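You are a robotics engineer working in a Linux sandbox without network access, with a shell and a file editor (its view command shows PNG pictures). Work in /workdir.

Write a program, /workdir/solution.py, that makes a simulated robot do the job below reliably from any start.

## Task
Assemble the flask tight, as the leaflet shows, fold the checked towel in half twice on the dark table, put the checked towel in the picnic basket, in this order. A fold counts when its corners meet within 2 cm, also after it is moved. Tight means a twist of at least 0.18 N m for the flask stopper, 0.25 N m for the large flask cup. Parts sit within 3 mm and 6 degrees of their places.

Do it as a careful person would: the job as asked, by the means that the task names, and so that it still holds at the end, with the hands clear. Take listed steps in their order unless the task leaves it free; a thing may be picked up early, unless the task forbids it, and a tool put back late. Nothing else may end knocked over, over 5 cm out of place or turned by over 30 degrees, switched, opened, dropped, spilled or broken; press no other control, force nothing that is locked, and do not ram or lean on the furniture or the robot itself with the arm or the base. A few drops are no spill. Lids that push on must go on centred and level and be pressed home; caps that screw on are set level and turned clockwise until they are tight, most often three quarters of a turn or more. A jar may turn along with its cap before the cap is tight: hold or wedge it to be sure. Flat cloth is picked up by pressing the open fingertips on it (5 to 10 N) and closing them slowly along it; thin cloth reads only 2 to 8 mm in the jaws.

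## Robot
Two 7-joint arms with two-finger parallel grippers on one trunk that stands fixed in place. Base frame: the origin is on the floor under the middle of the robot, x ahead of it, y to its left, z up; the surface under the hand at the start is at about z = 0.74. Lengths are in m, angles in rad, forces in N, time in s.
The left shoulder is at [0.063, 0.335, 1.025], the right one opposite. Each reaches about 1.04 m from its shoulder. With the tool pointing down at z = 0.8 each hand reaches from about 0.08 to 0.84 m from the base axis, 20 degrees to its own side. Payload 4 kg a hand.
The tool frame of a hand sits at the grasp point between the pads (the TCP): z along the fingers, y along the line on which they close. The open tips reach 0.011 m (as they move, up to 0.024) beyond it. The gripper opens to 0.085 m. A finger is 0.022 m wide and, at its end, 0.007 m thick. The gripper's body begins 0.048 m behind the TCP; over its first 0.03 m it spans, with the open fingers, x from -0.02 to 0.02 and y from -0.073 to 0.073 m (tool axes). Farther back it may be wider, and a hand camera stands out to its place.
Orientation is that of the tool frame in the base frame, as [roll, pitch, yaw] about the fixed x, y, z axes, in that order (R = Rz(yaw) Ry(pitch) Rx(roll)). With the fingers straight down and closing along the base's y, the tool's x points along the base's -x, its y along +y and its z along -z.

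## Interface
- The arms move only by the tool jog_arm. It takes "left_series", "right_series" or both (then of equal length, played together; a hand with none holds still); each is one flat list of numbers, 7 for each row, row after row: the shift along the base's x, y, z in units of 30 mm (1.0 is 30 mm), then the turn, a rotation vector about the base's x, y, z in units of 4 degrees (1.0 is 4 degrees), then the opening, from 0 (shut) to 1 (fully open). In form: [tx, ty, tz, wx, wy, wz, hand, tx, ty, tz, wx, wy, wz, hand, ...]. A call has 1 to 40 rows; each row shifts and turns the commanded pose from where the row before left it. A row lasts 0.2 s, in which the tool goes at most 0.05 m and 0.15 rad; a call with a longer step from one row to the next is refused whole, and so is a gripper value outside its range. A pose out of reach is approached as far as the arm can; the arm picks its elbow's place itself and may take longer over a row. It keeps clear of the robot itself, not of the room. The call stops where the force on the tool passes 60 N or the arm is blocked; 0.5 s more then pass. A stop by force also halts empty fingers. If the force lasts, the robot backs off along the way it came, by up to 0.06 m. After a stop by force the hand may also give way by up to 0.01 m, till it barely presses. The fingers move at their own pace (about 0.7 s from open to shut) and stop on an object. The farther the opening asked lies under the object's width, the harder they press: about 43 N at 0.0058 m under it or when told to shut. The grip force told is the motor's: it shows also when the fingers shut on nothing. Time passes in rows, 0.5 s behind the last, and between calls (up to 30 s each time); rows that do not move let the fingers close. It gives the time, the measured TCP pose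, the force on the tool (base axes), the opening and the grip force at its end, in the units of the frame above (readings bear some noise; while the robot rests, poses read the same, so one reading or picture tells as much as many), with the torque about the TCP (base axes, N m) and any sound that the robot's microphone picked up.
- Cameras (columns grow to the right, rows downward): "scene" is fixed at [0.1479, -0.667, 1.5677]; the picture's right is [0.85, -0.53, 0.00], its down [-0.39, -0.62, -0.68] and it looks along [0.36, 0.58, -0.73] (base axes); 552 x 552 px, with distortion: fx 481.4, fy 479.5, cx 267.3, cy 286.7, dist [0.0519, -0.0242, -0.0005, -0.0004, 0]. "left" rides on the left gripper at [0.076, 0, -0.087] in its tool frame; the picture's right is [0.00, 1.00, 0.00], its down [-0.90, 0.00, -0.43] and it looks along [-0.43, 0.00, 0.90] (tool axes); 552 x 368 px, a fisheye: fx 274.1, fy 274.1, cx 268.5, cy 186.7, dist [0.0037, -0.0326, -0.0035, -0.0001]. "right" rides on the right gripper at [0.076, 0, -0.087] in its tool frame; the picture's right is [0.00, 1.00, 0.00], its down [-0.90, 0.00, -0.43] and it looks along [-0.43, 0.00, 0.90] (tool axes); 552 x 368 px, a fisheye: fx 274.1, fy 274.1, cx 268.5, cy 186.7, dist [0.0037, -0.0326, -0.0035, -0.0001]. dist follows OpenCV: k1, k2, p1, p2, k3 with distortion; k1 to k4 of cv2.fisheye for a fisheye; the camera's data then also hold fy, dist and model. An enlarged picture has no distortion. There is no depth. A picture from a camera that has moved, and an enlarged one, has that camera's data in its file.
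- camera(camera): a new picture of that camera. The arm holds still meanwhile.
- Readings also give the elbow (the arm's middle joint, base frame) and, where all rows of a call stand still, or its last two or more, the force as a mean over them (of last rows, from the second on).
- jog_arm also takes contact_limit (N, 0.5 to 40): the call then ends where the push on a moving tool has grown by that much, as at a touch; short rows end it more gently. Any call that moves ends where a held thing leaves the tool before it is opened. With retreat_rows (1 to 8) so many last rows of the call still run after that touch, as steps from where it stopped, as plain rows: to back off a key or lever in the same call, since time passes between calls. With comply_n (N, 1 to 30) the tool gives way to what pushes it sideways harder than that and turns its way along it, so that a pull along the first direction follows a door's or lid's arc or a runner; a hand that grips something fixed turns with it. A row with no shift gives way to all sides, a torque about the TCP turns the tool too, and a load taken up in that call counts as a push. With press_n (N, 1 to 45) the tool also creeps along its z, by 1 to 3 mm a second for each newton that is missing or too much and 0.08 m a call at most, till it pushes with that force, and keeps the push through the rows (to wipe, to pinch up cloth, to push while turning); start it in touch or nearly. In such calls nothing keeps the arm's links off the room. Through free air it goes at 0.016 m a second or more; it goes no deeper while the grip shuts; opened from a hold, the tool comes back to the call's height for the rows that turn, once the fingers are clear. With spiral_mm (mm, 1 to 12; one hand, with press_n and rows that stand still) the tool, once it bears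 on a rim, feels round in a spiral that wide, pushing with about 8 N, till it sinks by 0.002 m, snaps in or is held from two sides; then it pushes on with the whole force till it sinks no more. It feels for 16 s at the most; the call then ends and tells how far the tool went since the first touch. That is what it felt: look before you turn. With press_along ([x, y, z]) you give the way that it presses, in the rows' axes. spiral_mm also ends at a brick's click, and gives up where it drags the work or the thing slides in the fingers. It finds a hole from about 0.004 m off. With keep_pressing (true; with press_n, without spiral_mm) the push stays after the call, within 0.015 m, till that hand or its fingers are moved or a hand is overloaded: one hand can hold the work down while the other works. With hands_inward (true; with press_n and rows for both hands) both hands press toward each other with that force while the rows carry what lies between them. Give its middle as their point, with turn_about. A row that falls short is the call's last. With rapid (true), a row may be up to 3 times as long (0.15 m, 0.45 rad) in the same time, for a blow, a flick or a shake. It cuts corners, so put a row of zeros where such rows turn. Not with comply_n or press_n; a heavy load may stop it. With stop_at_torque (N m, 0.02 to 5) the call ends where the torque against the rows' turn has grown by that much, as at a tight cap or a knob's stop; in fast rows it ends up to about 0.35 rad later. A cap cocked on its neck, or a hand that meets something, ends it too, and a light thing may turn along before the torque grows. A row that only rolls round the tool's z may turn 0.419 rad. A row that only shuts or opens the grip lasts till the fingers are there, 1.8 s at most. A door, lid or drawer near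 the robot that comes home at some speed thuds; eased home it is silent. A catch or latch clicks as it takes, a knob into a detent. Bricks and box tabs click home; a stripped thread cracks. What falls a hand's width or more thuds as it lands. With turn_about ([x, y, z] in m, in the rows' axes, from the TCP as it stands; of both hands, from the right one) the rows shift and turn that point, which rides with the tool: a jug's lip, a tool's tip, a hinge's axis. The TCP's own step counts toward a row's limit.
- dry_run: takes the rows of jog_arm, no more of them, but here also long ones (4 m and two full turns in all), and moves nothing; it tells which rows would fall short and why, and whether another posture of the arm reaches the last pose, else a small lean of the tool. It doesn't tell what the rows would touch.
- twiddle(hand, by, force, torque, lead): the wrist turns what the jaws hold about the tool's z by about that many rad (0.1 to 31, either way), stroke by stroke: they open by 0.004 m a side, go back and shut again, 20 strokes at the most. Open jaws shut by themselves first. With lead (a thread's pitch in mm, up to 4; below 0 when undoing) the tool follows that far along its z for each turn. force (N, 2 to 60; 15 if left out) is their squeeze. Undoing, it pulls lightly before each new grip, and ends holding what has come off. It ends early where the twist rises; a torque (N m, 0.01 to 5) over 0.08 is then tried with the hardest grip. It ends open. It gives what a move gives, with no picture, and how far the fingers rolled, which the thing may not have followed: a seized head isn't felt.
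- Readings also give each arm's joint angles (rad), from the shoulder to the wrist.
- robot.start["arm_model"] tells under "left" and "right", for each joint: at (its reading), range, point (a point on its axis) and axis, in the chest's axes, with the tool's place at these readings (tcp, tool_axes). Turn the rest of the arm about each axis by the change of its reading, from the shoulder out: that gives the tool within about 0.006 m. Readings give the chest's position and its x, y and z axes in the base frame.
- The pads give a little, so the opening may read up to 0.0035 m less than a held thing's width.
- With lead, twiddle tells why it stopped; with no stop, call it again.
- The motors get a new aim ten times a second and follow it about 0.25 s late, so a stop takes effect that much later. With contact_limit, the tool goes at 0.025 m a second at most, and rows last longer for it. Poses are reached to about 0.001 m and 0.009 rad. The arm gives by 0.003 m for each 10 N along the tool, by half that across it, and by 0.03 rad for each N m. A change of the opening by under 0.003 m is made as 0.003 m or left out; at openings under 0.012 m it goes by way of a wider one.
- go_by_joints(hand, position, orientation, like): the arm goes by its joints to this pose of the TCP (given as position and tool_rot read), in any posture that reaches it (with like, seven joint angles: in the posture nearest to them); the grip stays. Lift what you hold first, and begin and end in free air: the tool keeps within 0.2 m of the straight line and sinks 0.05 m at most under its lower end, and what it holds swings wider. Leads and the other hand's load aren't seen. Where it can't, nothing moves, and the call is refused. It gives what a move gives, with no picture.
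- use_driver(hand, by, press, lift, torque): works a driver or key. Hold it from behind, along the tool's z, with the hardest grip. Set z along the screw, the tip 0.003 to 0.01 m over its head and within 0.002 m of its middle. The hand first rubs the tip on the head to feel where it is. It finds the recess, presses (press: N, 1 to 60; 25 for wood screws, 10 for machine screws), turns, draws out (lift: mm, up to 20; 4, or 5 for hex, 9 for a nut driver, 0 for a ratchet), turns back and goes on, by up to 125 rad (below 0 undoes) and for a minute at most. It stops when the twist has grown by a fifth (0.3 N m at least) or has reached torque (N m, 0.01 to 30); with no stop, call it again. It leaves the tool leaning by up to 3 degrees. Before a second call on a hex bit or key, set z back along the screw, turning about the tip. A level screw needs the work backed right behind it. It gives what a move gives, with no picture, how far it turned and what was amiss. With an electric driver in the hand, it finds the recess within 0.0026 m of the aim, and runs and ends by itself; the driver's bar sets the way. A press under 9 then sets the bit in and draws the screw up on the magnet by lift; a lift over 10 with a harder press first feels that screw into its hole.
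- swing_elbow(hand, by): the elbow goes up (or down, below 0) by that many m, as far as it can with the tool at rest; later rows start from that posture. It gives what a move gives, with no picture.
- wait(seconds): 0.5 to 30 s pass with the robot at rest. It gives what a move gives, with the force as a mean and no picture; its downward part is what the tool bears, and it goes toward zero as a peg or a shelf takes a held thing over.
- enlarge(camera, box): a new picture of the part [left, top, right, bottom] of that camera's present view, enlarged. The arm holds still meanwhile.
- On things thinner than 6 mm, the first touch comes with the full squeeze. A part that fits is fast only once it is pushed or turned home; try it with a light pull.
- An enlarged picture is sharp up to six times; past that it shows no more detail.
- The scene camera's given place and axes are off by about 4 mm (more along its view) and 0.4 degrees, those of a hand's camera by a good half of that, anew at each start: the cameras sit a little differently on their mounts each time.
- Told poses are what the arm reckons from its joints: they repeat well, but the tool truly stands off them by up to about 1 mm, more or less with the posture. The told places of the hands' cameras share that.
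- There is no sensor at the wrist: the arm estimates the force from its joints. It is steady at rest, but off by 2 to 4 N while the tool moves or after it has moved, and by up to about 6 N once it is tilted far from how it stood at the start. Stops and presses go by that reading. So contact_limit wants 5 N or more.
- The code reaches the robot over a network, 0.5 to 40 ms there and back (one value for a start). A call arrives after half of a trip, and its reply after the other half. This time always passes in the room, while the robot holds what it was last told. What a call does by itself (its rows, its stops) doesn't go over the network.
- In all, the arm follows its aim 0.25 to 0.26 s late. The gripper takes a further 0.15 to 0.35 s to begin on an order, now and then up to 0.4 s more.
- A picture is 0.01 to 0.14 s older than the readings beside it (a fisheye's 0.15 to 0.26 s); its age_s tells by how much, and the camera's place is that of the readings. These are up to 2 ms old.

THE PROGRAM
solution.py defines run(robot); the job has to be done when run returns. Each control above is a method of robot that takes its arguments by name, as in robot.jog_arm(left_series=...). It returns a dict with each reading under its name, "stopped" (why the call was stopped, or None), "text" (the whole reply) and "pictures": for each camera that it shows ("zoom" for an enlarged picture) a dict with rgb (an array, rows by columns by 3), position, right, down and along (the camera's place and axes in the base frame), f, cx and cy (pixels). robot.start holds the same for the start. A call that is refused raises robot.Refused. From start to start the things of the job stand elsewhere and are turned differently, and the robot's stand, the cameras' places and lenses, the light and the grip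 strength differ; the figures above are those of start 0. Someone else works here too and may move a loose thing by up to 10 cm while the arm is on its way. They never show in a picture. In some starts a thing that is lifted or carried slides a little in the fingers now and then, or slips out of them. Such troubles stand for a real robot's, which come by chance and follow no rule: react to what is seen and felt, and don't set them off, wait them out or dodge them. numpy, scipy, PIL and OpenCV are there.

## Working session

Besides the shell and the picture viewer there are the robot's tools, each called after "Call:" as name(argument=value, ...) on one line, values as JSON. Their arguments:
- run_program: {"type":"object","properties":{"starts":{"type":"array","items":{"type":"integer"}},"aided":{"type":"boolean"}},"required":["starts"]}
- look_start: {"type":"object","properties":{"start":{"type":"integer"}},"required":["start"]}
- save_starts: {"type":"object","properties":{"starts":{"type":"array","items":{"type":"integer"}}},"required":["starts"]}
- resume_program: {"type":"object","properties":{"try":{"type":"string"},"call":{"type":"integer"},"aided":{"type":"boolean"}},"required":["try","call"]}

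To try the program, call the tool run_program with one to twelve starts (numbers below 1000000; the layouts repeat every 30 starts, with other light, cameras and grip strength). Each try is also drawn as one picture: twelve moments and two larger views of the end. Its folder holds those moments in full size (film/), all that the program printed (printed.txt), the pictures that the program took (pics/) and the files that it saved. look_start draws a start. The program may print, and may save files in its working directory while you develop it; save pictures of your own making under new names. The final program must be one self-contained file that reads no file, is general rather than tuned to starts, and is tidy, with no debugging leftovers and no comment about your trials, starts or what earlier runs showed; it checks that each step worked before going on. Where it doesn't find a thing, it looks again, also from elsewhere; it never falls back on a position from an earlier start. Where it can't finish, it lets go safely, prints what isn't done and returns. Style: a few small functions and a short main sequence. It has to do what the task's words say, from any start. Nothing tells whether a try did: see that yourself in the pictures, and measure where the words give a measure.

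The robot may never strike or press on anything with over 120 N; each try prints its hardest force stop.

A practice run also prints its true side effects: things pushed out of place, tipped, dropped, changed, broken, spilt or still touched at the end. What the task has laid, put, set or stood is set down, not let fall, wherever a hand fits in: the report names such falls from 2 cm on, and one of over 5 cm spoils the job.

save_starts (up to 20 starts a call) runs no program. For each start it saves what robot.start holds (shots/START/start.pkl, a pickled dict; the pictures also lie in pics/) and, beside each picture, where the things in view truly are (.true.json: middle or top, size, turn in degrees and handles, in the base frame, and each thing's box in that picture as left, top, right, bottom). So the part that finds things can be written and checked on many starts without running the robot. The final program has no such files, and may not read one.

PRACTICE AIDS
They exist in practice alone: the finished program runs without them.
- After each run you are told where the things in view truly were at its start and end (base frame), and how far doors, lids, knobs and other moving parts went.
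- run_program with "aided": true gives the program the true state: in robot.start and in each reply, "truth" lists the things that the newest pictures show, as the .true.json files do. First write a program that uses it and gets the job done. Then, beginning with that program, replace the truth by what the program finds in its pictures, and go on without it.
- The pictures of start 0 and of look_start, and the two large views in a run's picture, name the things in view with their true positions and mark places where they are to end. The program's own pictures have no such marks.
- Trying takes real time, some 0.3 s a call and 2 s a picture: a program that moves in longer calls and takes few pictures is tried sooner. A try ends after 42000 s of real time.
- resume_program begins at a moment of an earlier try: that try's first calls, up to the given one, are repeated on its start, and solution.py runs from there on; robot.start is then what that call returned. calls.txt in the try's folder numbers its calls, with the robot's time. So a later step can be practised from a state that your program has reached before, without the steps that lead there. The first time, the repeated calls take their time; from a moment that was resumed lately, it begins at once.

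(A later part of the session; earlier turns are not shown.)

```bash
cd /workdir && cat mk.sh && wc -l src/*.py && cat src/a_core.py src/d_flask.py
```

```text
#!/bin/sh
cat src/*.py dev/dbg.py "$@" > solution.py && python3 -m py_compile solution.py
  253 src/a_core.py
  236 src/b_see.py
  231 src/c_table.py
  471 src/d_flask.py
  341 src/e_cloth.py
  355 src/f_towel.py
   85 src/g_main.py
 1972 total
"""Assemble the tea flask, fold the checked towel twice and lay it in the picnic basket."""
from collections import namedtuple

import cv2
import numpy as np
from scipy import ndimage, optimize
from scipy.spatial.transform import Rotation

TABLE = 0.74                                # height of the table top
STAND = 0.16                                # how far the robot's own stand reaches ahead
JAWS = 0.085                                # widest opening
LENS = np.array([0.076, 0.0, -0.087])       # hand camera in the tool frame
PALM = 0.047                                # from the TCP back to the gripper's body
UPPER, FORE = 0.421, 0.314                  # lengths of upper arm and forearm
UP = np.array([0.0, 0.0, 1.0])
FLIP = np.diag([1.0, -1.0, -1.0])


class Failure(Exception):
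    """A step could not be done."""


class Mishap(Failure):
    """A step went wrong, but is worth another try."""


# ---------------------------------------------------------------- geometry

def at(xy, height):
    """The point that lies so high above the table."""
    return np.array([xy[0], xy[1], TABLE + height])


def heading(angle):
    return np.array([np.cos(angle), np.sin(angle)])


def bearing(vector):
    return np.arctan2(vector[1], vector[0])


def wrap(angle):
    return (angle + np.pi) % (2 * np.pi) - np.pi


def length(vector):
    return np.linalg.norm(vector, axis=-1)


def tool_axes(attitude):
    """Tool frame for (yaw, pitch, roll). At zero it points down with its camera on the +x side;
    pitch swings the fingertips toward the camera's side, roll swings them to the left of it."""
    yaw, pitch, roll = attitude
    return Rotation.from_euler("ZYX", [yaw, -pitch, roll]).as_matrix() @ FLIP


def tip_reach(width):
    """How far the fingertips stand beyond the TCP at this opening."""
    return np.sqrt(0.0575 ** 2 - (width / 2 - 0.0052) ** 2) - 0.0333


# ---------------------------------------------------------------- arms

class Arm:
    """One arm with its gripper and camera; both arms share one dict of readings."""

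    def __init__(self, robot, side, readings):
        self.robot, self.side, self.readings = robot, side, readings
        self.winding = -1 if side == "left" else 1
        self.shoulder = np.array([0.06, -0.33 * self.winding, 1.025])
        self.width = min(self.opening, JAWS)
        self.lens_error = np.zeros(3)
        self.load = self.wood = None
        self.lens = self.picture()
        self.lens_axes = {name: self.axes.T @ self.lens[name] for name in ("right", "down", "along")}
        self.resync()

    def read(self, name):
        return np.array(self.readings[f"{self.side}_{name}"])

    @property
    def position(self):
        return self.read("position")

    @property
    def axes(self):
        return Rotation.from_euler("xyz", self.read("tool_rot")).as_matrix()

    @property
    def opening(self):
        return float(self.read("opening"))

    def call(self, control, **arguments):
        reply = getattr(self.robot, control)(**arguments)
        self.readings.update(reply)
        return reply

    def resync(self):
        """Take the measured pose as the commanded one, with the yaw wound as the last joint is."""
        yaw, pitch, roll = Rotation.from_matrix(self.axes @ FLIP).as_euler("ZYX")
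        wrist = self.position - 0.31 * self.axes[:, 2]
        wound = bearing(wrist - self.read("elbow")) + self.winding * self.read("joint angles")[6]
        self.aim = self.position
        self.attitude = np.array([wound + wrap(yaw - wound), -pitch, roll])

    def posture(self, position, attitude, margin=0.0):
        """The joint angles for a pose with the elbow straight up, or None if it is too near or too far."""
        axes = tool_axes(attitude)
        span = position - 0.31 * axes[:, 2] - self.shoulder
        reach = length(span)
        if not 0.245 + margin < reach < 0.735 - margin:
            return None
        lean = np.arccos(span[2] / reach) - np.arccos((reach ** 2 + UPPER ** 2 - FORE ** 2) / (2 * UPPER * reach))
        bend = np.arccos((reach ** 2 - UPPER ** 2 - FORE ** 2) / (2 * UPPER * FORE))
        forearm = Rotation.from_euler("ZY", [bearing(span), lean + bend])
        roll, flex, spin = (forearm.inv() * Rotation.from_matrix(axes @ np.diag([-1, -1, 1]))).as_euler("ZYZ")
        if abs(roll) > np.pi / 2:
            roll, flex, spin = wrap(roll + np.pi), -flex, wrap(spin + np.pi)
        return np.array([bearing(span) * self.winding, lean, 0, bend, -roll * self.winding, flex, -spin * self.winding])

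    def reaches(self, position, attitude, margin=0.015):
        """Whether the arm gets to this pose with some play left in its joints."""
        joints = self.posture(position, attitude, margin)
        return joints is not None and abs(joints[5]) < 1.95 and abs(attitude[0] - joints[0] * self.winding) < 2.7

    def swing(self, position, attitude):
        """Go by the joints to a pose in free air, or just above it, ending with the elbow up; True if that worked."""
        for goal in (position + rise * UP for rise in (0, 0.02, 0.04) if self.reaches(position + rise * UP, attitude, 0)):
            try:
                reply = self.call("go_by_joints", hand=self.side, position=goal.tolist(), like=self.posture(goal, attitude).tolist(),
                                  orientation=Rotation.from_matrix(tool_axes(attitude)).as_euler("xyz").tolist())
            except self.robot.Refused:
                log("swing refused", goal, attitude)
                continue
            self.aim, self.attitude = goal, np.array(attitude)
            if reply["stopped"]:
                self.resync()
            return not reply["stopped"]
        return False

    def rows(self, poses, widths=None):
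        """Rows of jog_arm that lead through these (position, attitude) poses."""
        rows, here, axes = [], self.aim, tool_axes(self.attitude)
        for (position, attitude), width in zip(poses, widths or [self.width] * len(poses)):
            turned = tool_axes(attitude)
            turn = Rotation.from_matrix(turned @ axes.T).as_rotvec(degrees=True)
            rows += [*(position - here) / 0.03, *turn / 4, width / JAWS]
            here, axes = position, turned
        return [float(value) for value in rows]

    def line(self, position=None, attitude=None, step=0.04, count=None, start=None):
        """Evenly spaced poses from the present (or the given) pose to another."""
        here, held = start or (self.aim, self.attitude)
        position = here if position is None else np.asarray(position, float)
        attitude = held if attitude is None else np.asarray(attitude, float)
        count = count or int(max(length(position - here) / step, np.abs(attitude - held).sum() / 0.14)) + 1
        return [(here + (position - here) * k / count, held + (attitude - held) * k / count)
                for k in range(1, count + 1)]

    def go(self, position=None, attitude=None, step=0.04, pause=0, **options):
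        poses = self.line(position, attitude, step)
        return play({self: poses + poses[-1:] * pause}, **options)

    def grip(self, width):
        self.width = float(np.clip(width, 0, JAWS))
        return self.go()

    def settle(self, position, attitude):
        """Go to a pose and trim away what the joints' friction leaves over."""
        self.go(position, attitude, pause=1)
        for _ in range(4):
            miss = position - self.position
            lean = Rotation.from_matrix(tool_axes(attitude) @ self.axes.T).as_rotvec()
            if length(miss[:2]) < 0.0004 and length(lean[:2]) < 0.005:
                break
            row = [*0.7 * miss / 0.03, *0.5 * np.degrees(lean) / 4, self.width / JAWS]
            self.call("jog_arm", **{f"{self.side}_series": [float(value) for value in row]})

    def picture(self):
        return self.call("camera", camera=self.side)["pictures"][self.side]

    def close_up(self, centre, radius):
        """An enlarged picture of the level disc around this point."""
        camera = dict(self.lens, position=self.position + self.axes @ LENS,
                      **{name: self.axes @ axis for name, axis in self.lens_axes.items()})
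        outline = project(camera, centre + radius * SPOKES)
        box = np.clip([outline.min(0), outline.max(0)], 0, camera["rgb"].shape[1::-1]).ravel()
        return self.call("enlarge", camera=self.side, box=[int(v) for v in box])["pictures"]["zoom"]


def play(paths, **options):
    """Move one arm or both through their poses; True if all of them were reached."""
    count = max(map(len, paths.values()))
    paths = {arm: poses + poses[-1:] * (count - len(poses)) for arm, poses in paths.items()}
    for first in range(0, count, 40):
        part = {arm: poses[first:first + 40] for arm, poses in paths.items()}
        series = {f"{arm.side}_series": arm.rows(poses) for arm, poses in part.items()}
        reply = next(iter(paths)).call("jog_arm", **series, **options)
        arrived = not reply["stopped"] and "out of reach" not in reply["text"]
        for arm, poses in part.items():
            arm.aim, arm.attitude = poses[-1]
            if not arrived or "press_n" in options:
                arm.resync()
        if not arrived:
            return False
    return True


# ---------------------------------------------------------------- pictures

SPOKES = np.array([[*heading(angle), 0] for angle in np.linspace(0, 2 * np.pi, 72, endpoint=False)])


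def project(camera, points):
    """Pixel (column, row) of base-frame points."""
    offset = np.asarray(points) - camera["position"]
    x, y, z = (offset @ camera[name] for name in ("right", "down", "along"))
    if camera.get("model") == "fisheye":
        off_axis = np.hypot(x, y) + 1e-9
        angle = np.arctan2(off_axis, z)
        scale = angle * np.polyval([*camera["dist"][::-1], 1], angle ** 2) / off_axis
    else:
        scale = 1 / np.maximum(z, 1e-6)
    return np.stack([camera["cx"] + camera["f"] * x * scale,
                     camera["cy"] + camera.get("fy", camera["f"]) * y * scale], -1)


def sample(camera, points, image=None):
    """What the picture (or an image of the same view) shows at a 2-d array of points."""
    image = camera["rgb"] if image is None else image
    pixels = project(camera, points).astype(np.float32)
    return cv2.remap(image.astype(np.float32), pixels, None, cv2.INTER_LINEAR, borderMode=cv2.BORDER_REPLICATE)


def rim_contrast(camera, centre, radii):
    """For each radius, how strongly the colour changes across that circle, all the way round."""
    polar = np.sqrt(sample(camera, centre + SPOKES[:, None] * radii[:, None]))
    return length(np.gradient(cv2.GaussianBlur(polar, (7, 1), 1.3), axis=1).mean(0))


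def fit_rims(camera, guess, rims, span=0.006):
    """Centre of the level concentric rims near the guess, and how clear they are."""
    def contrast(shift, pitch):
        radii = np.arange(min(rims) - 0.0012, max(rims) + 0.0012, pitch)
        profile = rim_contrast(camera, guess + np.append(shift, 0) / 1000, radii)
        return sum(profile[np.abs(radii - rim) < 0.0007].max() for rim in rims)

    steps = np.arange(-span, span + 1e-6, 0.001) * 1000
    rough = max((np.array([x, y]) for x in steps for y in steps), key=lambda shift: contrast(shift, 0.0004))
    simplex = rough + [[0, 0], [0.5, 0], [0, 0.5]]
    best = optimize.minimize(lambda shift: -contrast(shift, 0.0001), rough, method="Nelder-Mead",
                             options={"initial_simplex": simplex, "xatol": 0.02, "fatol": 1e-3})
    return guess + np.append(best.x, 0) / 1000, -best.fun


# ---------------------------------------------------------------- finding and carrying parts

Load = namedtuple("Load", "part hang")      # hang: the TCP's height above the part's foot
LEANS = (0, 0.2, 0.35, 0.5, 0.65)           # pitches that take a hand beyond its upright reach


def lens_over(point, attitude, distance=0.187):
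    """Where the TCP stands when the hand camera is straight above this point."""
    return point + distance * UP - tool_axes(attitude) @ LENS


def measure(arm, thing):
    """The thing, placed exactly by its top face as seen from above; None if it doesn't stand upright about there."""
    part, top = thing.part, at(thing.xy, thing.part.height)
    picture = arm.close_up(top, part.rim + 0.016)
    centre, contrast = fit_rims(picture, top, rims_of(part), 0.009)
    face = sample(picture, (centre + max((part.hole + part.rim) / 2, part.rim - 0.003) * SPOKES)[None])
    unlike = np.percentile(stray(tones(face, arm.wood), part), 80)
    plain = np.arange(max(part.hole + 0.0014, 0.004), part.rim - 0.0014, 0.0002)
    rings = rim_contrast(picture, centre, plain).max() if len(plain) > 10 else 0
    log("measure", part.name, part.height, (centre - top)[:2], "c", contrast / len(rims_of(part)), "u", unlike, "r", rings, "true", miss(arm, part.name, centre))
    if contrast < part.clear * len(rims_of(part)) or unlike > 0.65 or rings > 0.36 and thing.tilt != 0:
        return None
    return Thing((centre - arm.axes @ arm.lens_error)[:2], part)


def examine(arm, thing):
    """How a thing that was dropped stands or lies, as seen from above; None if it isn't about there."""
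    picture = arm.close_up(at(thing.xy, thing.part.radius), extent(thing.part) + 0.03)
    merit, xy, tilt, toward = fit_silhouette(picture, arm.wood, thing.part, thing.xy)
    log("examine", thing.part.name, merit, xy, tilt, toward, V["fits"], tru(arm, thing.part.name))
    fallen = Thing(xy - (arm.axes @ arm.lens_error)[:2], thing.part, tilt, toward) if merit > 0.27 else None
    return measure(arm, fallen if fallen and tilt == UPSIDE_DOWN else thing) or fallen


def look_around(arm, table, thing, wide):
    """Likely places of a thing, from new pictures near where it was or over a wide stretch of the table."""
    views, name = [], thing.part.name
    for x in (table.front + 0.14, table.back - 0.14) if wide else thing.xy[:1]:
        for sideways in (-0.3, -0.1, 0.1, 0.3) if wide else (-0.09, 0, 0.09):
            target = at((x, thing.xy[1] + sideways), 0)
            attitude = np.array([bearing(target - arm.shoulder) / 2, 0.2, 0])
            travel(arm, table, draw_in(arm, lens_over(target, attitude, 0.44), attitude), attitude, pause=3)
            views.append(arm.picture())

    def free(xy):
        return table.holds(xy) & (table.apart(xy, [name]) > 0.03) & (length(xy - thing.xy) < (0.6 if wide else 0.2))

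    upright = candidates(thing.part, views, free)
    if thing.tilt == 0:
        return upright
    fallen = fallen_candidates(thing.part, views, free)
    return fallen[:1] + upright[:1] + fallen[1:] + upright[1:]


def locate(arm, table, name):
    """Look straight down on a thing and note how it stands; search for it if it isn't there."""
< truncated lines 324-430 >
...  """Take the part between the fingers anew at the first pitch, lift it, and set it down at the second."""
    width, height = 2 * shape.grip[0], grip_height(shape, tilt)
    first, second = (np.array([arm.attitude[0], pitch, 0]) for pitch in pitches)
    arm.grip(width + 0.008)
    play({arm: [(at(xy, height) - tool_axes(attitude) @ pad_point(height, attitude[1], width), attitude)
                for attitude in np.linspace(arm.attitude, first, 16)[1:]]})
    arm.grip(0)
    show(arm, "regripped")
    rested = at(xy, grip_height(shape, tilt - np.ptp(pitches))) - tool_axes(second) @ pad_point(height, first[1], width)
    above = at(rested, np.hypot(*shape.grip) + 0.035)
    if not holds(arm) or not (arm.go(above, step=0.02) and arm.go(above, second)):
        raise Mishap(f"the {arm.load.part.name} got away")
    arm.go(rested - 0.003 * UP, contact_limit=7)
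    show(arm, "tipped")


def lying_grasp(arm, table, thing):
    """A fallen part as a lump that is taken from above, and the attitude for that (camera toward its top at best) or None."""
    part, height = thing.part, grip_height(SHAPES[thing.part.name], thing.tilt)
    top = part.height if thing.tilt == UPSIDE_DOWN else height + part.radius
    lump = Thing(thing.xy, part._replace(radius=max(part.radius, part.height / 2), waist=SHAPES[part.name].grip[0],
                                         height=top, hold=top - height + 0.011))
    attitudes = (grasp_attitude(arm, table, lump, yaws=thing.toward + np.arange(-2 * np.pi, 5, step))
                 for step in ([0.15] if thing.tilt == UPSIDE_DOWN else [2 * np.pi, np.pi]))
    return lump, next((attitude for attitude in attitudes if attitude is not None), None)


def stand_up(arm, table, thing):
    """Carry a fallen part to a roomy place and turn it upright there, in one or two strokes.
    A flask that is held with its neck away from the camera is only laid there, to be taken the other way round."""
    part, tilt, (lump, attitude) = thing.part, thing.tilt, lying_grasp(arm, table, thing)
    turns = [tilt] if tilt < UPSIDE_DOWN else [2.0] if part is SEAL else [LYING, LYING]
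    forward = tilt == UPSIDE_DOWN or np.cos(attitude[0] - thing.toward) > 0
    pitches = turns[0] * np.array([-0.35, 0.65] if forward else [0.65, -0.35])
    pick(arm, table, lump, attitude)
    xy, yaw = turning_place(arm, table, part.name, pitches, (0.025, max(0.025, part.height / 2)))
    lower(arm, table, xy, np.array([yaw, 0, 0]))
    for done in range(len(turns) if forward or part.name != FLASK.name else 0):
        tip_up(arm, SHAPES[part.name], xy, tilt - sum(turns[:done]), pitches)
    arm.load, table.things[part.name] = None, Thing(xy, part, None)
    arm.grip(open_width(lump.part))
    arm.go(arm.aim - 0.06 * arm.axes[:, 2])
    arm.go(at(arm.aim, max(part.height + 0.05, 0.15)))
    arm.go(attitude=[yaw, 0, 0])


def pick_up_fallen(arms, table, thing):
    """Stand a fallen part up with the nearer arm that can take it; if neither can, move its nearest neighbour away."""
    for arm, other in sorted((arms, arms[::-1]), key=lambda pair: length(thing.xy - pair[0].shoulder[:2])):
        if lying_grasp(arm, table, thing)[1] is not None:
            rest(other, table)
            return stand_up(arm, table, thing)
    standing = {name: length(other.xy - thing.xy) for name, other in table.things.items() if other.tilt == 0}
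    if min(standing.values(), default=1) > 0.14:
        raise Failure(f"the {thing.part.name} lies where no hand can take it")
    name = min(standing, key=standing.get)
    move(arms, table, name, table.spots(name, table.things[name].xy, 0.15))


def find(arm, other, table, name):
    """Locate a thing with this arm, and get it upright if it has fallen over."""
    for _ in range(7):
        rest(other, table)
        if elbow_astray(arm) and not arm.load:
            rest(arm, table)
        thing = locate(arm, table, name)
        if thing.tilt == 0:
            return thing
        if arm.load:
            raise Mishap(f"the {name} has fallen over")
        pick_up_fallen((arm, other), table, thing)
    raise Failure(f"the {name} would not stand")


def move(arms, table, name, spots):
    """Carry a thing to the first of these places that one of the arms can bring it to."""
    arms = sorted(arms, key=lambda arm: length(table.things[name].xy - arm.shoulder[:2]))
    thing = find(*arms, table, name)
    grasps = [(arm, grasp_attitude(arm, table, thing, pitch)) for pitch in LEANS for arm in arms]
    for xy in spots:
        for arm, attitude in grasps:
            if attitude is not None and grasp_attitude(arm, table, Thing(xy, thing.part), attitude[1]) is not None:
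                if arm is not arms[0] and length(find(*arms[::-1], table, name).xy - thing.xy) > 0.008:
                    raise Mishap(f"the {name} was shifted")
                pick(arm, table, table.things[name], attitude)
                return put_down(arm, table, [xy])
    raise Failure(f"neither hand can move the {name}")


def recover(arms, table):
    """After a mishap: stand a held part on the table, or note where one was lost."""
    for arm in arms:
        if arm.load:
            part = arm.load.part
            if holds(arm):
                put_down(arm, table, table.spots(part.name, arm.aim[:2], 0.11))
            else:
                table.things[part.name] = Thing(arm.position[:2], part)
                let_go(arm)
            table.things[part.name] = Thing(table.things[part.name].xy, table.parts[part.name], None)


def persist(arms, table, step, *arguments):
    """Do a step, starting it anew after each mishap."""
    for _ in range(6):
        try:
            recover(arms, table)
            return step(arms, table, *arguments)
        except Mishap as mishap:
            print(f"{mishap}; trying again")
            log("MISHAP", mishap); show(arms[0], "mishap"); show(arms[1], "mishap")
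    raise Failure(f"{step.__name__} kept going wrong")


# ---------------------------------------------------------------- assembling the flask

def workable(arms, table, xy, margin=0.0):
    """Whether the first arm can build on a flask here while the second holds it from the side."""
    builder, holder = (length(xy - arm.shoulder[:2]) for arm in arms)
    return np.min([builder - 0.355, 0.605 - builder, holder - 0.725, 0.975 - holder,
                   table.grid.lookup(table.to_tall, xy) - 0.145, xy[..., 0] - table.front - 0.04], 0) > margin


def work_spots(arms, table):
    spots = table.spots(FLASK.name, table.things[FLASK.name].xy, 0.12)
    return spots[workable(arms, table, spots, 0.007)]


def share_roles(arms, table):
    """(builder, holder): the arm that can take more of the parts builds."""
    def merit(pair):
        within = sum(grasp_attitude(pair[0], table, table.things[part.name]) is not None for part in PARTS)
        return len(work_spots(pair, table)) > 0, within

    return max((arms, arms[::-1]), key=merit)


def calibrate(arms, table):
    """Find the builder's camera's sideways error by looking at the flask from three sides."""
    arm, flask = arms[0], find(*arms, table, FLASK.name)
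    top, equations, sightings = at(flask.xy, FLASK.height), [], []
    for turn in (-1.4, 0, 1.4):
        attitude = np.array([bearing(top - arm.shoulder) + turn, 0, 0])
        travel(arm, table, lens_over(top, attitude), attitude, pause=3)
        sightings.append(measure(arm, flask))
        equations.append(np.hstack([np.eye(2), arm.axes[:2, :2]]))
    if not all(sightings):
        raise Mishap("the flask went out of sight")
    solution, residue = np.linalg.lstsq(np.vstack(equations), np.hstack([seen.xy for seen in sightings]), rcond=None)[:2]
    log("calibrate", solution, np.sqrt(residue))
    if residue[0] > 0.001 ** 2:
        raise Mishap("the sightings of the flask disagree")
    arm.lens_error += np.append(solution[2:], 0)


def set_up(arms, table, apart):
    """Stand the flask where both arms can work on it, unless it is there and so far from the loose parts."""
    xy = table.things[FLASK.name].xy
    if table.things[FLASK.name].tilt != 0 or not workable(arms, table, xy) or table.apart(xy, [FLASK.name]) < apart:
        move(arms, table, FLASK.name, work_spots(arms, table))


def in_hand(arm):
    """The edges on the load's top as the hand camera sees them, on a grid that is fixed in the hand."""
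    part, hang = arm.load
    arm.go(pause=1)
    top = arm.position + arm.axes[:, 2] * (hang - part.height)
    cells = Grid([-part.rim - 0.008] * 2, [part.rim + 0.008] * 2, 0.0003).xy
    view = np.sqrt(sample(arm.close_up(top, part.rim + 0.012), top + cells @ arm.axes[:, :2].T))
    edges = np.sqrt(length(np.concatenate(np.gradient(cv2.GaussianBlur(view, (0, 0), 1.5), axis=(0, 1)), -1)))
    return edges, length(cells)


def slip(part, before, after):
    """How far the load's top has shifted between two sights of it in the hand."""
    (first, radius), (second, _), inner = before, after, (slice(20, -20),) * 2
    rims = np.min([np.abs(radius - rim) for rim in rims_of(part)], 0) < 0.005
    match = cv2.matchTemplate(second, np.float32((first - first[rims].mean()) * rims)[inner], cv2.TM_CCORR)
    log("slip", np.subtract(cv2.minMaxLoc(match)[3], 20) * 0.3)
    return 0.0003 * length(np.subtract(cv2.minMaxLoc(match)[3], 20))


def take(arms, table, part):
    """The builder takes a part with its fingers upright, once it stands where that can be done."""
    builder = arms[0]
    if grasp_attitude(builder, table, table.things[part.name]) is None:
        spots = table.spots(part.name, table.things[FLASK.name].xy, 0.12)
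        move(arms, table, part.name, (xy for xy in spots if grasp_attitude(builder, table, Thing(xy, part)) is not None))
    thing = find(*arms, table, part.name)
    attitude = grasp_attitude(builder, table, thing)
    if attitude is None:
        raise Mishap(f"the {part.name} got out of reach")
    pick(builder, table, thing, attitude)


def lower_onto(arm, xy, depth):
    """Lower the TCP over the flask, feeling for the way in if need be; True if it bears at that height."""
    for spiral in (0, 3):
        if spiral:
            arm.go(pause=2, press_n=8, spiral_mm=spiral)
            show(arm, "spiral")
            xy = arm.position[:2]
        touched = not arm.go(at(xy, depth - 0.012), pause=1, contact_limit=7)
        log("over seat", arm.position[2] - TABLE - depth, touched)
        if arm.position[2] - TABLE < depth + 0.003:
            return touched
    return False


def hold_flask(holder, table, xy):
    """Take the flask by its sleeve from the side and press it to the table; returns the way back."""
    def approach(turn):
        attitude = np.array([bearing(xy - holder.shoulder[:2]) + turn, 1.35, 0])
        back = -np.append(heading(attitude[0]), 0)
        return [(at(xy, height) + out * back, attitude) for out, height in ((0.2, 0.37), (0.1, 0.115), (0, 0.092))]

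    ways = [way for way in map(approach, (0, 0.15, -0.15, 0.3, -0.3)) if all(holder.reaches(*pose) for pose in way)]
    ways.sort(key=lambda way: -min(hand_room(table, way, JAWS, but=[FLASK.name]), 0.015))
    holder.grip(JAWS)
    way = next((way for way in ways if holder.swing(*way[0])), None)
    if way is None:
        raise Mishap("the second hand cannot reach the flask")
    holder.go(*way[1])
    holder.settle(*way[2])
    holder.grip(0)
    holder.go(pause=3, press_n=16, press_along=[0, 0, -1], keep_pressing=True)
    show(holder, "holding")
    return way[::-1]


def release_flask(holder, way):
    holder.go(holder.position + 0.0003 * UP)
    holder.grip(JAWS)
    for pose in way[1:]:
        holder.go(*pose)
    holder.swing(*rest_pose(holder))


def tighten(arm, part):
    """Screw the held part down its whole thread; True once a further stroke meets the full twist at its start."""
    turned = 0
    for _ in range(4):
        reply = arm.call("twiddle", hand=arm.side, by=20, force=20, torque=TWISTS[part.name], lead=1000 * LEAD)
        arm.resync()
        arm.width = arm.opening
        turned += reply["fingers rolled"]
        show(arm, "twiddle"); log("   ", tru(arm, part.name))
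        if "twist at the wrist rose" in reply["text"] and reply["fingers rolled"] < 1:
            return turned > 0.7 * 2 * np.pi * part.thread / LEAD
    return False


def mount(arms, table, part):
    """Take a part and seat it on the flask."""
    builder, holder = arms
    set_up(arms, table, 0.06)
    take(arms, table, part)
    hang, gripped = builder.load.hang, in_hand(builder)
    xy, flask = find(*arms, table, FLASK.name)[:2]
    if not workable(arms, table, xy):
        raise Mishap("the flask was shifted")
    if slip(part, gripped, in_hand(builder)) > 0.0015 or not holds(builder):
        raise Mishap(f"the {part.name} slid in the fingers")
    attitude = np.array([bearing(xy - builder.shoulder[:2]), 0, 0])
    travel(builder, table, at(xy, flask.height + hang + 0.025), attitude)
    builder.settle(at(xy, flask.height + hang + 0.01), attitude)
    if not lower_onto(builder, xy, max(part.seat + part.thread + hang, flask.height - PALM)):
        builder.go(at(builder.aim, flask.height + hang + 0.02))
        raise Mishap(f"the {part.name} did not go on")
    if part is not SLEEVE:
        builder.go(pause=3, press_n=10)
    tight = True
    if part.thread:
        way = hold_flask(holder, table, builder.position[:2])
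        tight = tighten(builder, part)
    let_go(builder)
    builder.go(at(builder.aim, max(flask.height, part.seat + part.height) + 0.04))
    if part.thread:
        release_flask(holder, way)
    if not tight:
        raise Failure(f"the {part.name} did not get tight")
    if part.seat + part.height > flask.height:
        table.parts[FLASK.name] = part._replace(name=FLASK.name, radius=FLASK.radius, height=part.seat + part.height)
        table.things[FLASK.name] = Thing(builder.position[:2], table.parts[FLASK.name])


def assemble(arms):
    """Build the flask up from its parts, in the leaflet's order; returns it as it stands then."""
    views = survey(arms)
    pickle.dump(views, open("survey.pkl", "wb"))
    table = Table(views)
    for part in (FLASK, *PARTS):
        places = candidates(part, views, lambda xy: table.holds(xy) & (table.apart(xy) > 0.035))
        table.things[part.name] = Thing(places[0] if places else np.array([table.front + 0.2, 0.2]), part)
        log("first", part.name, np.round(V["scores"], 2), miss(arms[0], part.name, table.things[part.name].xy, True))
        table.wipe(table.things[part.name].xy, part.radius)
    arms = share_roles(arms, table)
    log("builder", arms[0].side)
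    persist(arms, table, set_up, 0.1)
    persist(arms, table, calibrate)
    for part in PARTS:
        persist(arms, table, mount, part)
        log("mounted", part.name, arms[0].readings["clock"])
    flask = persist(arms, table, lambda arms, table: find(*arms, table, FLASK.name))
    rest_both(arms, table)
    return flask
```

```bash
cd /workdir && cat src/e_cloth.py
```

```text
# ---------------------------------------------------------------- seeing the towel

LONG, SHORT = 0.43, 0.313                   # the towel's sides
CHECK = 0.0391                              # the period of its checks
Zone = namedtuple("Zone", "far y")          # where the towel is worked on: its far limit and its middle


def look_down(arms, table, zone):
    """Pictures from these hands, high over the near and the far part of the zone, so that no glare is in all."""
    for arm in arms:
        arm.width = JAWS
    follow({arm: [(draw_in(arm, at(arm.aim, max(arm.aim[2] - TABLE, 0.2)), arm.attitude), arm.attitude)]
            for arm in arms}, step=0.045)
    views, apart = [], 0.17 * (len(arms) - 1)
    for ahead, pitch in ((0.08, 0.4), (0.25, 0)):
        attitude = np.array([0, pitch, 0])
        places = {arm: lens_over(at((table.front + ahead, zone.y - apart * arm.winding), 0), attitude, 0.42) for arm in arms}
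        follow({arm: [(draw_in(arm, place, attitude), attitude)] for arm, place in places.items()}, step=0.045, pause=3)
        views += [arm.picture() for arm in arms]
    for arm in arms:
        if elbow_astray(arm):
            log("elbow reset", arm.side, arm.read("joint angles"))
            arm.swing(arm.aim, arm.attitude)
    return views


def local_mean(values, cells, blur):
    """Around each cell of a grid, the mean of the values in the chosen cells."""
    return ndimage.gaussian_filter(values * cells, blur) / (ndimage.gaussian_filter(1.0 * cells, blur) + 1e-9)


def checked_cells(light, red, blue, allowed):
    """The largest patch of cells that lie between cream squares in most of these level views."""
    seen = ~light.mask
    paler = ndimage.gaussian_filter(red.data, (0, 7, 7)) - ndimage.gaussian_filter(red.data, (0, 1, 1))
    cream = ((red < -0.15) & (paler > 0.04) & (red + blue < 0.03) & (light > -1.1)).filled(False) & allowed
    checked = [morph(morph(squares, cv2.MORPH_OPEN, 1), cv2.MORPH_CLOSE, 11) for squares in cream]
    pieces = blobs(morph(np.sum(checked & seen, 0) > 0.55 * seen.sum(0), cv2.MORPH_OPEN, 2))
    if not pieces or pieces[0].sum() < 1000:
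        raise Mishap("the towel is not to be seen")
    return ndimage.binary_fill_holes(pieces[0])


def towel_cells(light, red, blue, on_table):
    """The checked cells and all up to the rim round them, in a blend of tones that evens out checks and glare."""
    wicker = morph(np.ma.median(red + blue, 0).filled(0) < -0.25, cv2.MORPH_OPEN, 5)
    foreign = morph(wicker, cv2.MORPH_DILATE, 2) | light.mask.all(0)
    core = checked_cells(light, red, blue, on_table & ~foreign)
    outside = foreign | ~morph(core, cv2.MORPH_DILATE, 18)
    blend = cv2.GaussianBlur(np.ma.median(light - 1.3 * blue - 0.5 * red, 0).filled(-1), (0, 0), 0.7)
    wood = local_mean(blend, on_table & ~foreign & ~morph(core, cv2.MORPH_DILATE, 11), 12)
    bright = blend > np.maximum(wood + 0.2, (wood + local_mean(blend, core, 12)) / 2)
    inside = blobs(morph(core | bright & ~outside, cv2.MORPH_ERODE, 1))[0]
    image = cv2.merge([np.uint8(np.clip(100 + 120 * blend, 0, 255))] * 3)
    cells = cv2.watershed(image, np.int32(np.where(inside, 2, outside))) == 2
    return ndimage.binary_fill_holes(blobs(morph(morph(cells, cv2.MORPH_CLOSE, 2), cv2.MORPH_OPEN, 1))[0])


class Outline:
    """The towel as seen from above: the cells that it covers, and which way its checks run."""

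    def __init__(self, views, table, zone):
        self.grid = grid = Grid((table.front - 0.04, zone.y - 0.62), (table.front + 0.46, zone.y + 0.45), 0.002)
        points = grid.level(0.003)
        x = grid.xy[..., 0]
        seen = np.array([in_view(view, points) for view in views]) & (x > table.front - 0.02) & (x < zone.far)
        layers = [tones(cv2.blur(sample(view, points), (2, 2)), wood_colour(view)) for view in views]
        light, red, blue = (np.ma.array(tone, mask=~seen) for tone in np.moveaxis(layers, -1, 0))
        self.mask = towel_cells(light, red, blue, x > table.front + 0.008)
        self.handy = (x > table.front + 0.03) & (x < zone.far - 0.05) & (table.grid.lookup(table.to_clutter, grid.xy) > 0.035)
        self.area = self.mask.sum() * grid.pitch ** 2
        self.depth = (ndimage.distance_transform_edt(self.mask) - ndimage.distance_transform_edt(~self.mask)) * grid.pitch
        checks = red.mean(0).filled(0)
        checks = (checks - checks[self.mask].mean()) * self.mask
        waves = {angle: np.exp(2j * np.pi / CHECK * grid.xy @ heading(angle)) for angle in np.arange(12) * np.pi / 12}
        self.grain = sum(np.exp(4j * angle) * np.abs(ndimage.gaussian_filter(checks * wave, 10)) ** 2
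                         for angle, wave in waves.items())
        self.clear = 0.3 * np.percentile(np.abs(self.grain[self.mask]), 90)
        cells = cv2.findNonZero(self.mask.astype(np.uint8))
        self.vertices = grid.places(cv2.approxPolyDP(cv2.convexHull(cells), 4, True))
        box = grid.places(cv2.boxPoints(cv2.minAreaRect(cells)))
        self.centre = box.mean(0)
        self.ahead = max(box - np.roll(box, 1, 0), key=lambda side: side[0] / length(side))
        self.ahead /= length(self.ahead)
        self.left = heading(bearing(self.ahead) + np.pi / 2)
        self.size = np.ptp(box @ np.transpose([self.ahead, self.left]), axis=0)
        self.folded = 0.88 * self.size.prod() < self.area < 0.56 * LONG * SHORT

    def edge(self, start, direction):
        """Where a ray from this place leaves the towel."""
        across = np.multiply.outer(np.linspace(-0.02, 0.02, 11), heading(bearing(direction) + np.pi / 2))
        rays = start + across[:, None] + np.multiply.outer(np.arange(0.0005, 0.3, 0.001), direction)
        return start + direction * 0.001 * np.median((self.grid.lookup(self.depth, rays) > 0).sum(1))

    def chord(self, through, direction):
        """How wide the towel is along this line."""
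        return length(self.edge(through, direction) - self.edge(through, -direction))

    def inside(self, xy, inset):
        """The place nearest to this one that lies so far inside the towel, and where a hand can pinch it."""
        places = self.grid.xy[(self.depth >= min(inset, self.depth.max())) & self.handy]
        if not len(places):
            return self.inside(xy, inset - 0.01) if inset > 0.01 else xy
        return places[np.argmin(length(places - xy))]

    def along_checks(self, places, angle):
        """From 1 where clear checks run at this angle, over 0 where they are blurred, to -1 where they cross it."""
        grain = self.grid.lookup(self.grain, places)
        return np.mean(np.cos(np.angle(grain) - 4 * angle) * np.minimum(np.abs(grain) / self.clear, 1))

    def corner_likeness(self, vertex):
        """How much a vertex looks like one of the towel's own corners, from 0 to 1."""
        offsets = self.grid.xy[self.mask] - vertex
        offsets = offsets[(length(offsets) < 0.07) & (length(offsets) > 0.025)]
        spread = len(offsets) * self.grid.pitch ** 2 / (0.07 ** 2 - 0.025 ** 2) * 2
        inward = bearing(offsets.sum(0))
        squareness = 1 - abs(spread - 1.62) / 0.7
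        return max(squareness, 0) * max(self.along_checks(vertex + 0.05 * heading(inward), inward + np.pi / 4), 0)

    def hem_likeness(self, first, second):
        """How much the line between two vertices looks like a long hem, by its length, course, checks and ends."""
        span, angle, line = length(second - first), bearing(second - first), np.linspace(first, second, 13)[2:-2]
        astray = np.mean(np.abs(self.grid.lookup(self.depth, line)))
        beside = line + 0.025 * self.inward(first, second)
        hem = max(self.along_checks(beside, angle), 0) * max(1 - astray / 0.025, 0)
        ends = [self.corner_likeness(vertex) for vertex in (first, second)]
        short = min(ends) * (abs(span - SHORT) < 0.02)
        return hem * (1.6 * min(span / LONG, 1) - 2 * short) + 0.8 * sum(ends) - abs(span - LONG) / 0.25

    def inward(self, first, second):
        """The direction from the line between two vertices into the towel."""
        across = heading(bearing(second - first) + np.pi / 2)
        return across if across @ (self.centre - first) > 0 else -across

    def corner(self, end, side):
        """Where the near (-1) or far (1) edge meets the left (1) or right (-1) one, and how far the cloth stays from there."""
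        outward = end * self.ahead, side * self.left
        cells = self.grid.xy[self.mask]
        inner = cells[np.argmax(cells @ sum(outward))] - 0.045 * sum(outward)
        xy = sum(self.edge(inner, direction) for direction in outward) - inner
        return xy, -float(self.grid.lookup(self.depth, xy))


def see_towel(arms, table, zone):
    views = look_down(arms, table, zone)
    outline = Outline(views, table, zone)
    record(arms, views, table, zone, outline)
    return outline


# ---------------------------------------------------------------- handling cloth

BITE = 0.05                                 # how much cloth a pinch gathers
ABREAST = -np.pi / 2                        # bearing from the left hand to the right one when they are side by side
TILTS = sorted(((pitch, roll) for pitch in np.arange(-0.9, 1, 0.1) for roll in np.arange(-0.9, 1, 0.1)),
               key=lambda tilt: np.hypot(*tilt))[:250]


def tips_of(arm):
    return arm.position + tip_reach(arm.width) * arm.axes[:, 2]


def stance(arm, table, tips, yaw, pitch=0, roll=0):
    """The pose that puts the shut fingertips at this point, as near to this attitude as can be, or None."""
    for turn in (0, 0.3, -0.3, 0.7, -0.7, 1.2, -1.2):
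        for tilt in TILTS:
            attitude = np.array([yaw + turn, pitch + tilt[0], roll + tilt[1]])
            position = tips + 0.011 * abs(np.sin(attitude[1])) * UP - tip_reach(0) * tool_axes(attitude)[:, 2]
            if (arm.reaches(position, attitude) and arm.posture(position, attitude)[5] > 0.2
                    and hand_room(table, [(position, attitude)], BITE) > 0.003):
                return position, attitude
    return None


def follow(routes, step=0.03, pause=0, **options):
    """Lead the arms through their poses in step with each other; True if they got to the end."""
    paths = {arm: [(arm.aim, arm.attitude)] for arm in routes}
    for goals in zip(*routes.values()):
        if any(goal is None for goal in goals):
            raise Mishap("the towel is out of reach")
        count = max(len(arm.line(*goal, step, start=paths[arm][-1])) for arm, goal in zip(routes, goals))
        for arm, goal in zip(routes, goals):
            paths[arm] += arm.line(*goal, count=count, start=paths[arm][-1])
    return play({arm: poses[1:] + poses[-1:] * pause for arm, poses in paths.items()}, **options)


def lift(arms, height, **options):
    return follow({arm: [(arm.aim + height * UP, arm.attitude)] for arm in arms}, **options)


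def arms_gap(poses):
    """The least distance between the middle lines of the two forearms and hands in these poses."""
    lines = []
    for arm, (position, attitude) in poses.items():
        along = tool_axes(attitude)[:, 2]
        wrist, lean = position - 0.31 * along, arm.posture(position, attitude)[1]
        elbow = arm.shoulder + UPPER * np.append(np.sin(lean) * heading(bearing(wrist - arm.shoulder)), np.cos(lean))
        lines.append(np.vstack([np.linspace(elbow, wrist, 9), np.linspace(wrist, position - 0.1 * along, 6)]))
    return length(lines[0][:, None] - lines[1]).min()


def holding(arms, least=0.0012):
    return [arm for arm in arms if arm.width == 0 and arm.opening > least]


def squeeze(arm):
    """Give the order to shut anew if the fingers have stalled before they press."""
    if arm.read("finger_force") < 20:
        arm.grip(0.0035)
        arm.grip(0)


def gather(poses, bite):
    """Press the open fingertips on the cloth, close them along it and lift it a little."""
    for arm in poses:
        if arm.width == 0:
            arm.go(poses[arm][0] + 0.004 * UP)
        arm.width = bite
    follow({arm: [(position + height * UP, attitude) for height in (0.03, 0.008)]
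            for arm, (position, attitude) in poses.items()}, pause=2)
    widths = [bite] * 5 + [*np.arange(bite - 0.006, 0.002, -0.006), 0, 0, 0]
    rows = [float(value) for width in widths for value in (0, 0, 0, 0, 0, 0, width / JAWS)]
    next(iter(poses)).call("jog_arm", **{f"{arm.side}_series": rows for arm in poses},
                           press_n=9, press_along=[0, 0, -1])
    for arm in poses:
        arm.width = 0
        arm.resync()
    lift(poses, 0.004, pause=2)
    for arm in poses:
        squeeze(arm)
    lift(poses, 0.016, step=0.015, pause=1)
    st(poses, "lifted %d" % (1000 * bite))


def approach(poses):
    """Bring the hands over their poses, each from its own side."""
    if any(pose is None for pose in poses.values()):
        raise Mishap("the towel is out of reach")
    for arm in poses:
        arm.width = BITE
    if not follow({arm: [(draw_in(arm, position + [0, -0.07 * arm.winding, 0.17], attitude), attitude),
                         (position + 0.06 * UP, attitude)] for arm, (position, attitude) in poses.items()}, step=0.045):
        raise Mishap("the hands were stopped on their way to the towel")


def pinch(poses, bite=BITE, least=0.0012):
    """Pinch the cloth under the hands; one that gets less than it should tries a wider bite."""
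    for wider in (0, 0.005, 0.012, 0.02):
        gather({arm: pose for arm, pose in poses.items() if not holding([arm], least)}, bite + wider)
        if holding(poses, 0.015):
            break
        if len(holding(poses, least)) == len(poses):
            return
    release(list(poses), 0.035)
    raise Mishap("the fingers did not get the towel")


def release(arms, width=0.022):
    if not arms:
        return
    for arm in arms:
        arm.width = width
    lift(arms, 0)
    follow({arm: [(arm.aim - 0.07 * arm.axes[:, 2], arm.attitude)] for arm in arms}, step=0.02)


class Carrier:
    """Two hands that hold the towel between them and turn with it."""

    def __init__(self, arms, table):
        self.arms, self.table, self.tilts = arms, table, np.zeros((2, 2))
        self.yaws = [arm.attitude[0] - self.axis for arm in arms]
        self.span = self.distance

    @property
    def middle(self):
        return np.mean([tips_of(arm)[:2] for arm in self.arms], 0)

    @property
    def distance(self):
        return length(tips_of(self.arms[1]) - tips_of(self.arms[0]))

    @property
    def axis(self):
        return ABREAST + wrap(bearing(tips_of(self.arms[1]) - tips_of(self.arms[0])) - ABREAST)

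    def keep_pitches(self):
        self.tilts[:, 0] = [arm.attitude[1] for arm in self.arms]

    def go(self, stations, **options):
        """Lead the hands through (middle, height, axis) stations; True if they got to the end."""
        return follow({arm: [stance(arm, self.table, at(middle + side * self.span * heading(axis), height),
                                    yaw + axis, *tilt) for middle, height, axis in stations]
                       for arm, side, yaw, tilt in zip(self.arms, (-0.5, 0.5), self.yaws, self.tilts)}, **options)

    def carry(self, stations, **options):
        if not self.go(stations, **options) or len(holding(self.arms)) < 2:
            raise Mishap("the towel did not follow both hands")

    def stretch(self, zone):
        """Lift the towel over the zone and draw the hands apart till it is taut."""
        over = np.array([self.table.front + 0.13, zone.y])
        self.span -= 0.01
        if self.span < SHORT:
            self.keep_pitches()
        self.carry([(self.middle, 0.2, (self.axis + ABREAST) / 2), (over, 0.38, ABREAST)], step=0.04)
        self.span = 0.53
        self.go([(over, 0.38, ABREAST)], contact_limit=5)
        self.span = self.distance - 0.008
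        st(self.arms, f"taut {self.span:.3f}")

    def lay(self, y, hang, end, height=0.004):
        """Let the towel hang before the table and draw it up over the edge, which smooths it, as far as x = end."""
        front = self.table.front
        before = max(front - 0.07, (front + STAND) / 2)
        stations = [(np.array([x, y]), z, ABREAST) for x, z in (
            (before, hang + 0.02), (before, 0.42 * hang), (front - 0.02, 0.36 * hang), (front + 0.06, 0.05),
            (end - 0.03, height + 0.02), (end, height))]
        self.carry(stations[:1], pause=4)
        self.carry(stations[1:])

    def lay_sideways(self, zone, turn):
        """Turn the towel so far and draw it out from right to left, with the hands leaning apart."""
        x, axis = min(self.table.front + 0.18, zone.far - 0.035 - self.span / 2), ABREAST + turn
        for arm, yaw, tilt in zip(self.arms, self.yaws, self.tilts):
            tilt += [heading(yaw + axis + side) @ [0.3, 0.5 * arm.winding] for side in (0, np.pi / 2)]
        self.carry([(np.array([x - 0.03, zone.y - 0.1]), 0.47, axis - turn / 2), (np.array([x, zone.y - 0.25]), 0.47, axis)], pause=3)
        self.carry([(np.array([x, zone.y + y]), z, axis) for y, z in ((-0.13, 0.3), (0, 0.17), (0.12, 0.05), (0.22, 0.008))])


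def trail(arm, other, table, zone):
    """Lay the towel out with one hand, from that arm's side of the zone to the other."""
    rest(other, table)
    x = table.front + 0.16
    stations = [(tips_of(arm), 0.25)] + [((x, zone.y + arm.winding * y), z) for y, z in
                                         ((-0.2, 0.46), (-0.1, 0.4), (0.17, 0.06), (0.24, 0.015))]
    follow({arm: [stance(arm, table, at(xy, z), bearing(xy[:2] - arm.shoulder[:2])) for xy, z in stations]}, step=0.04)
    release([arm])
    rest(arm, table)
```

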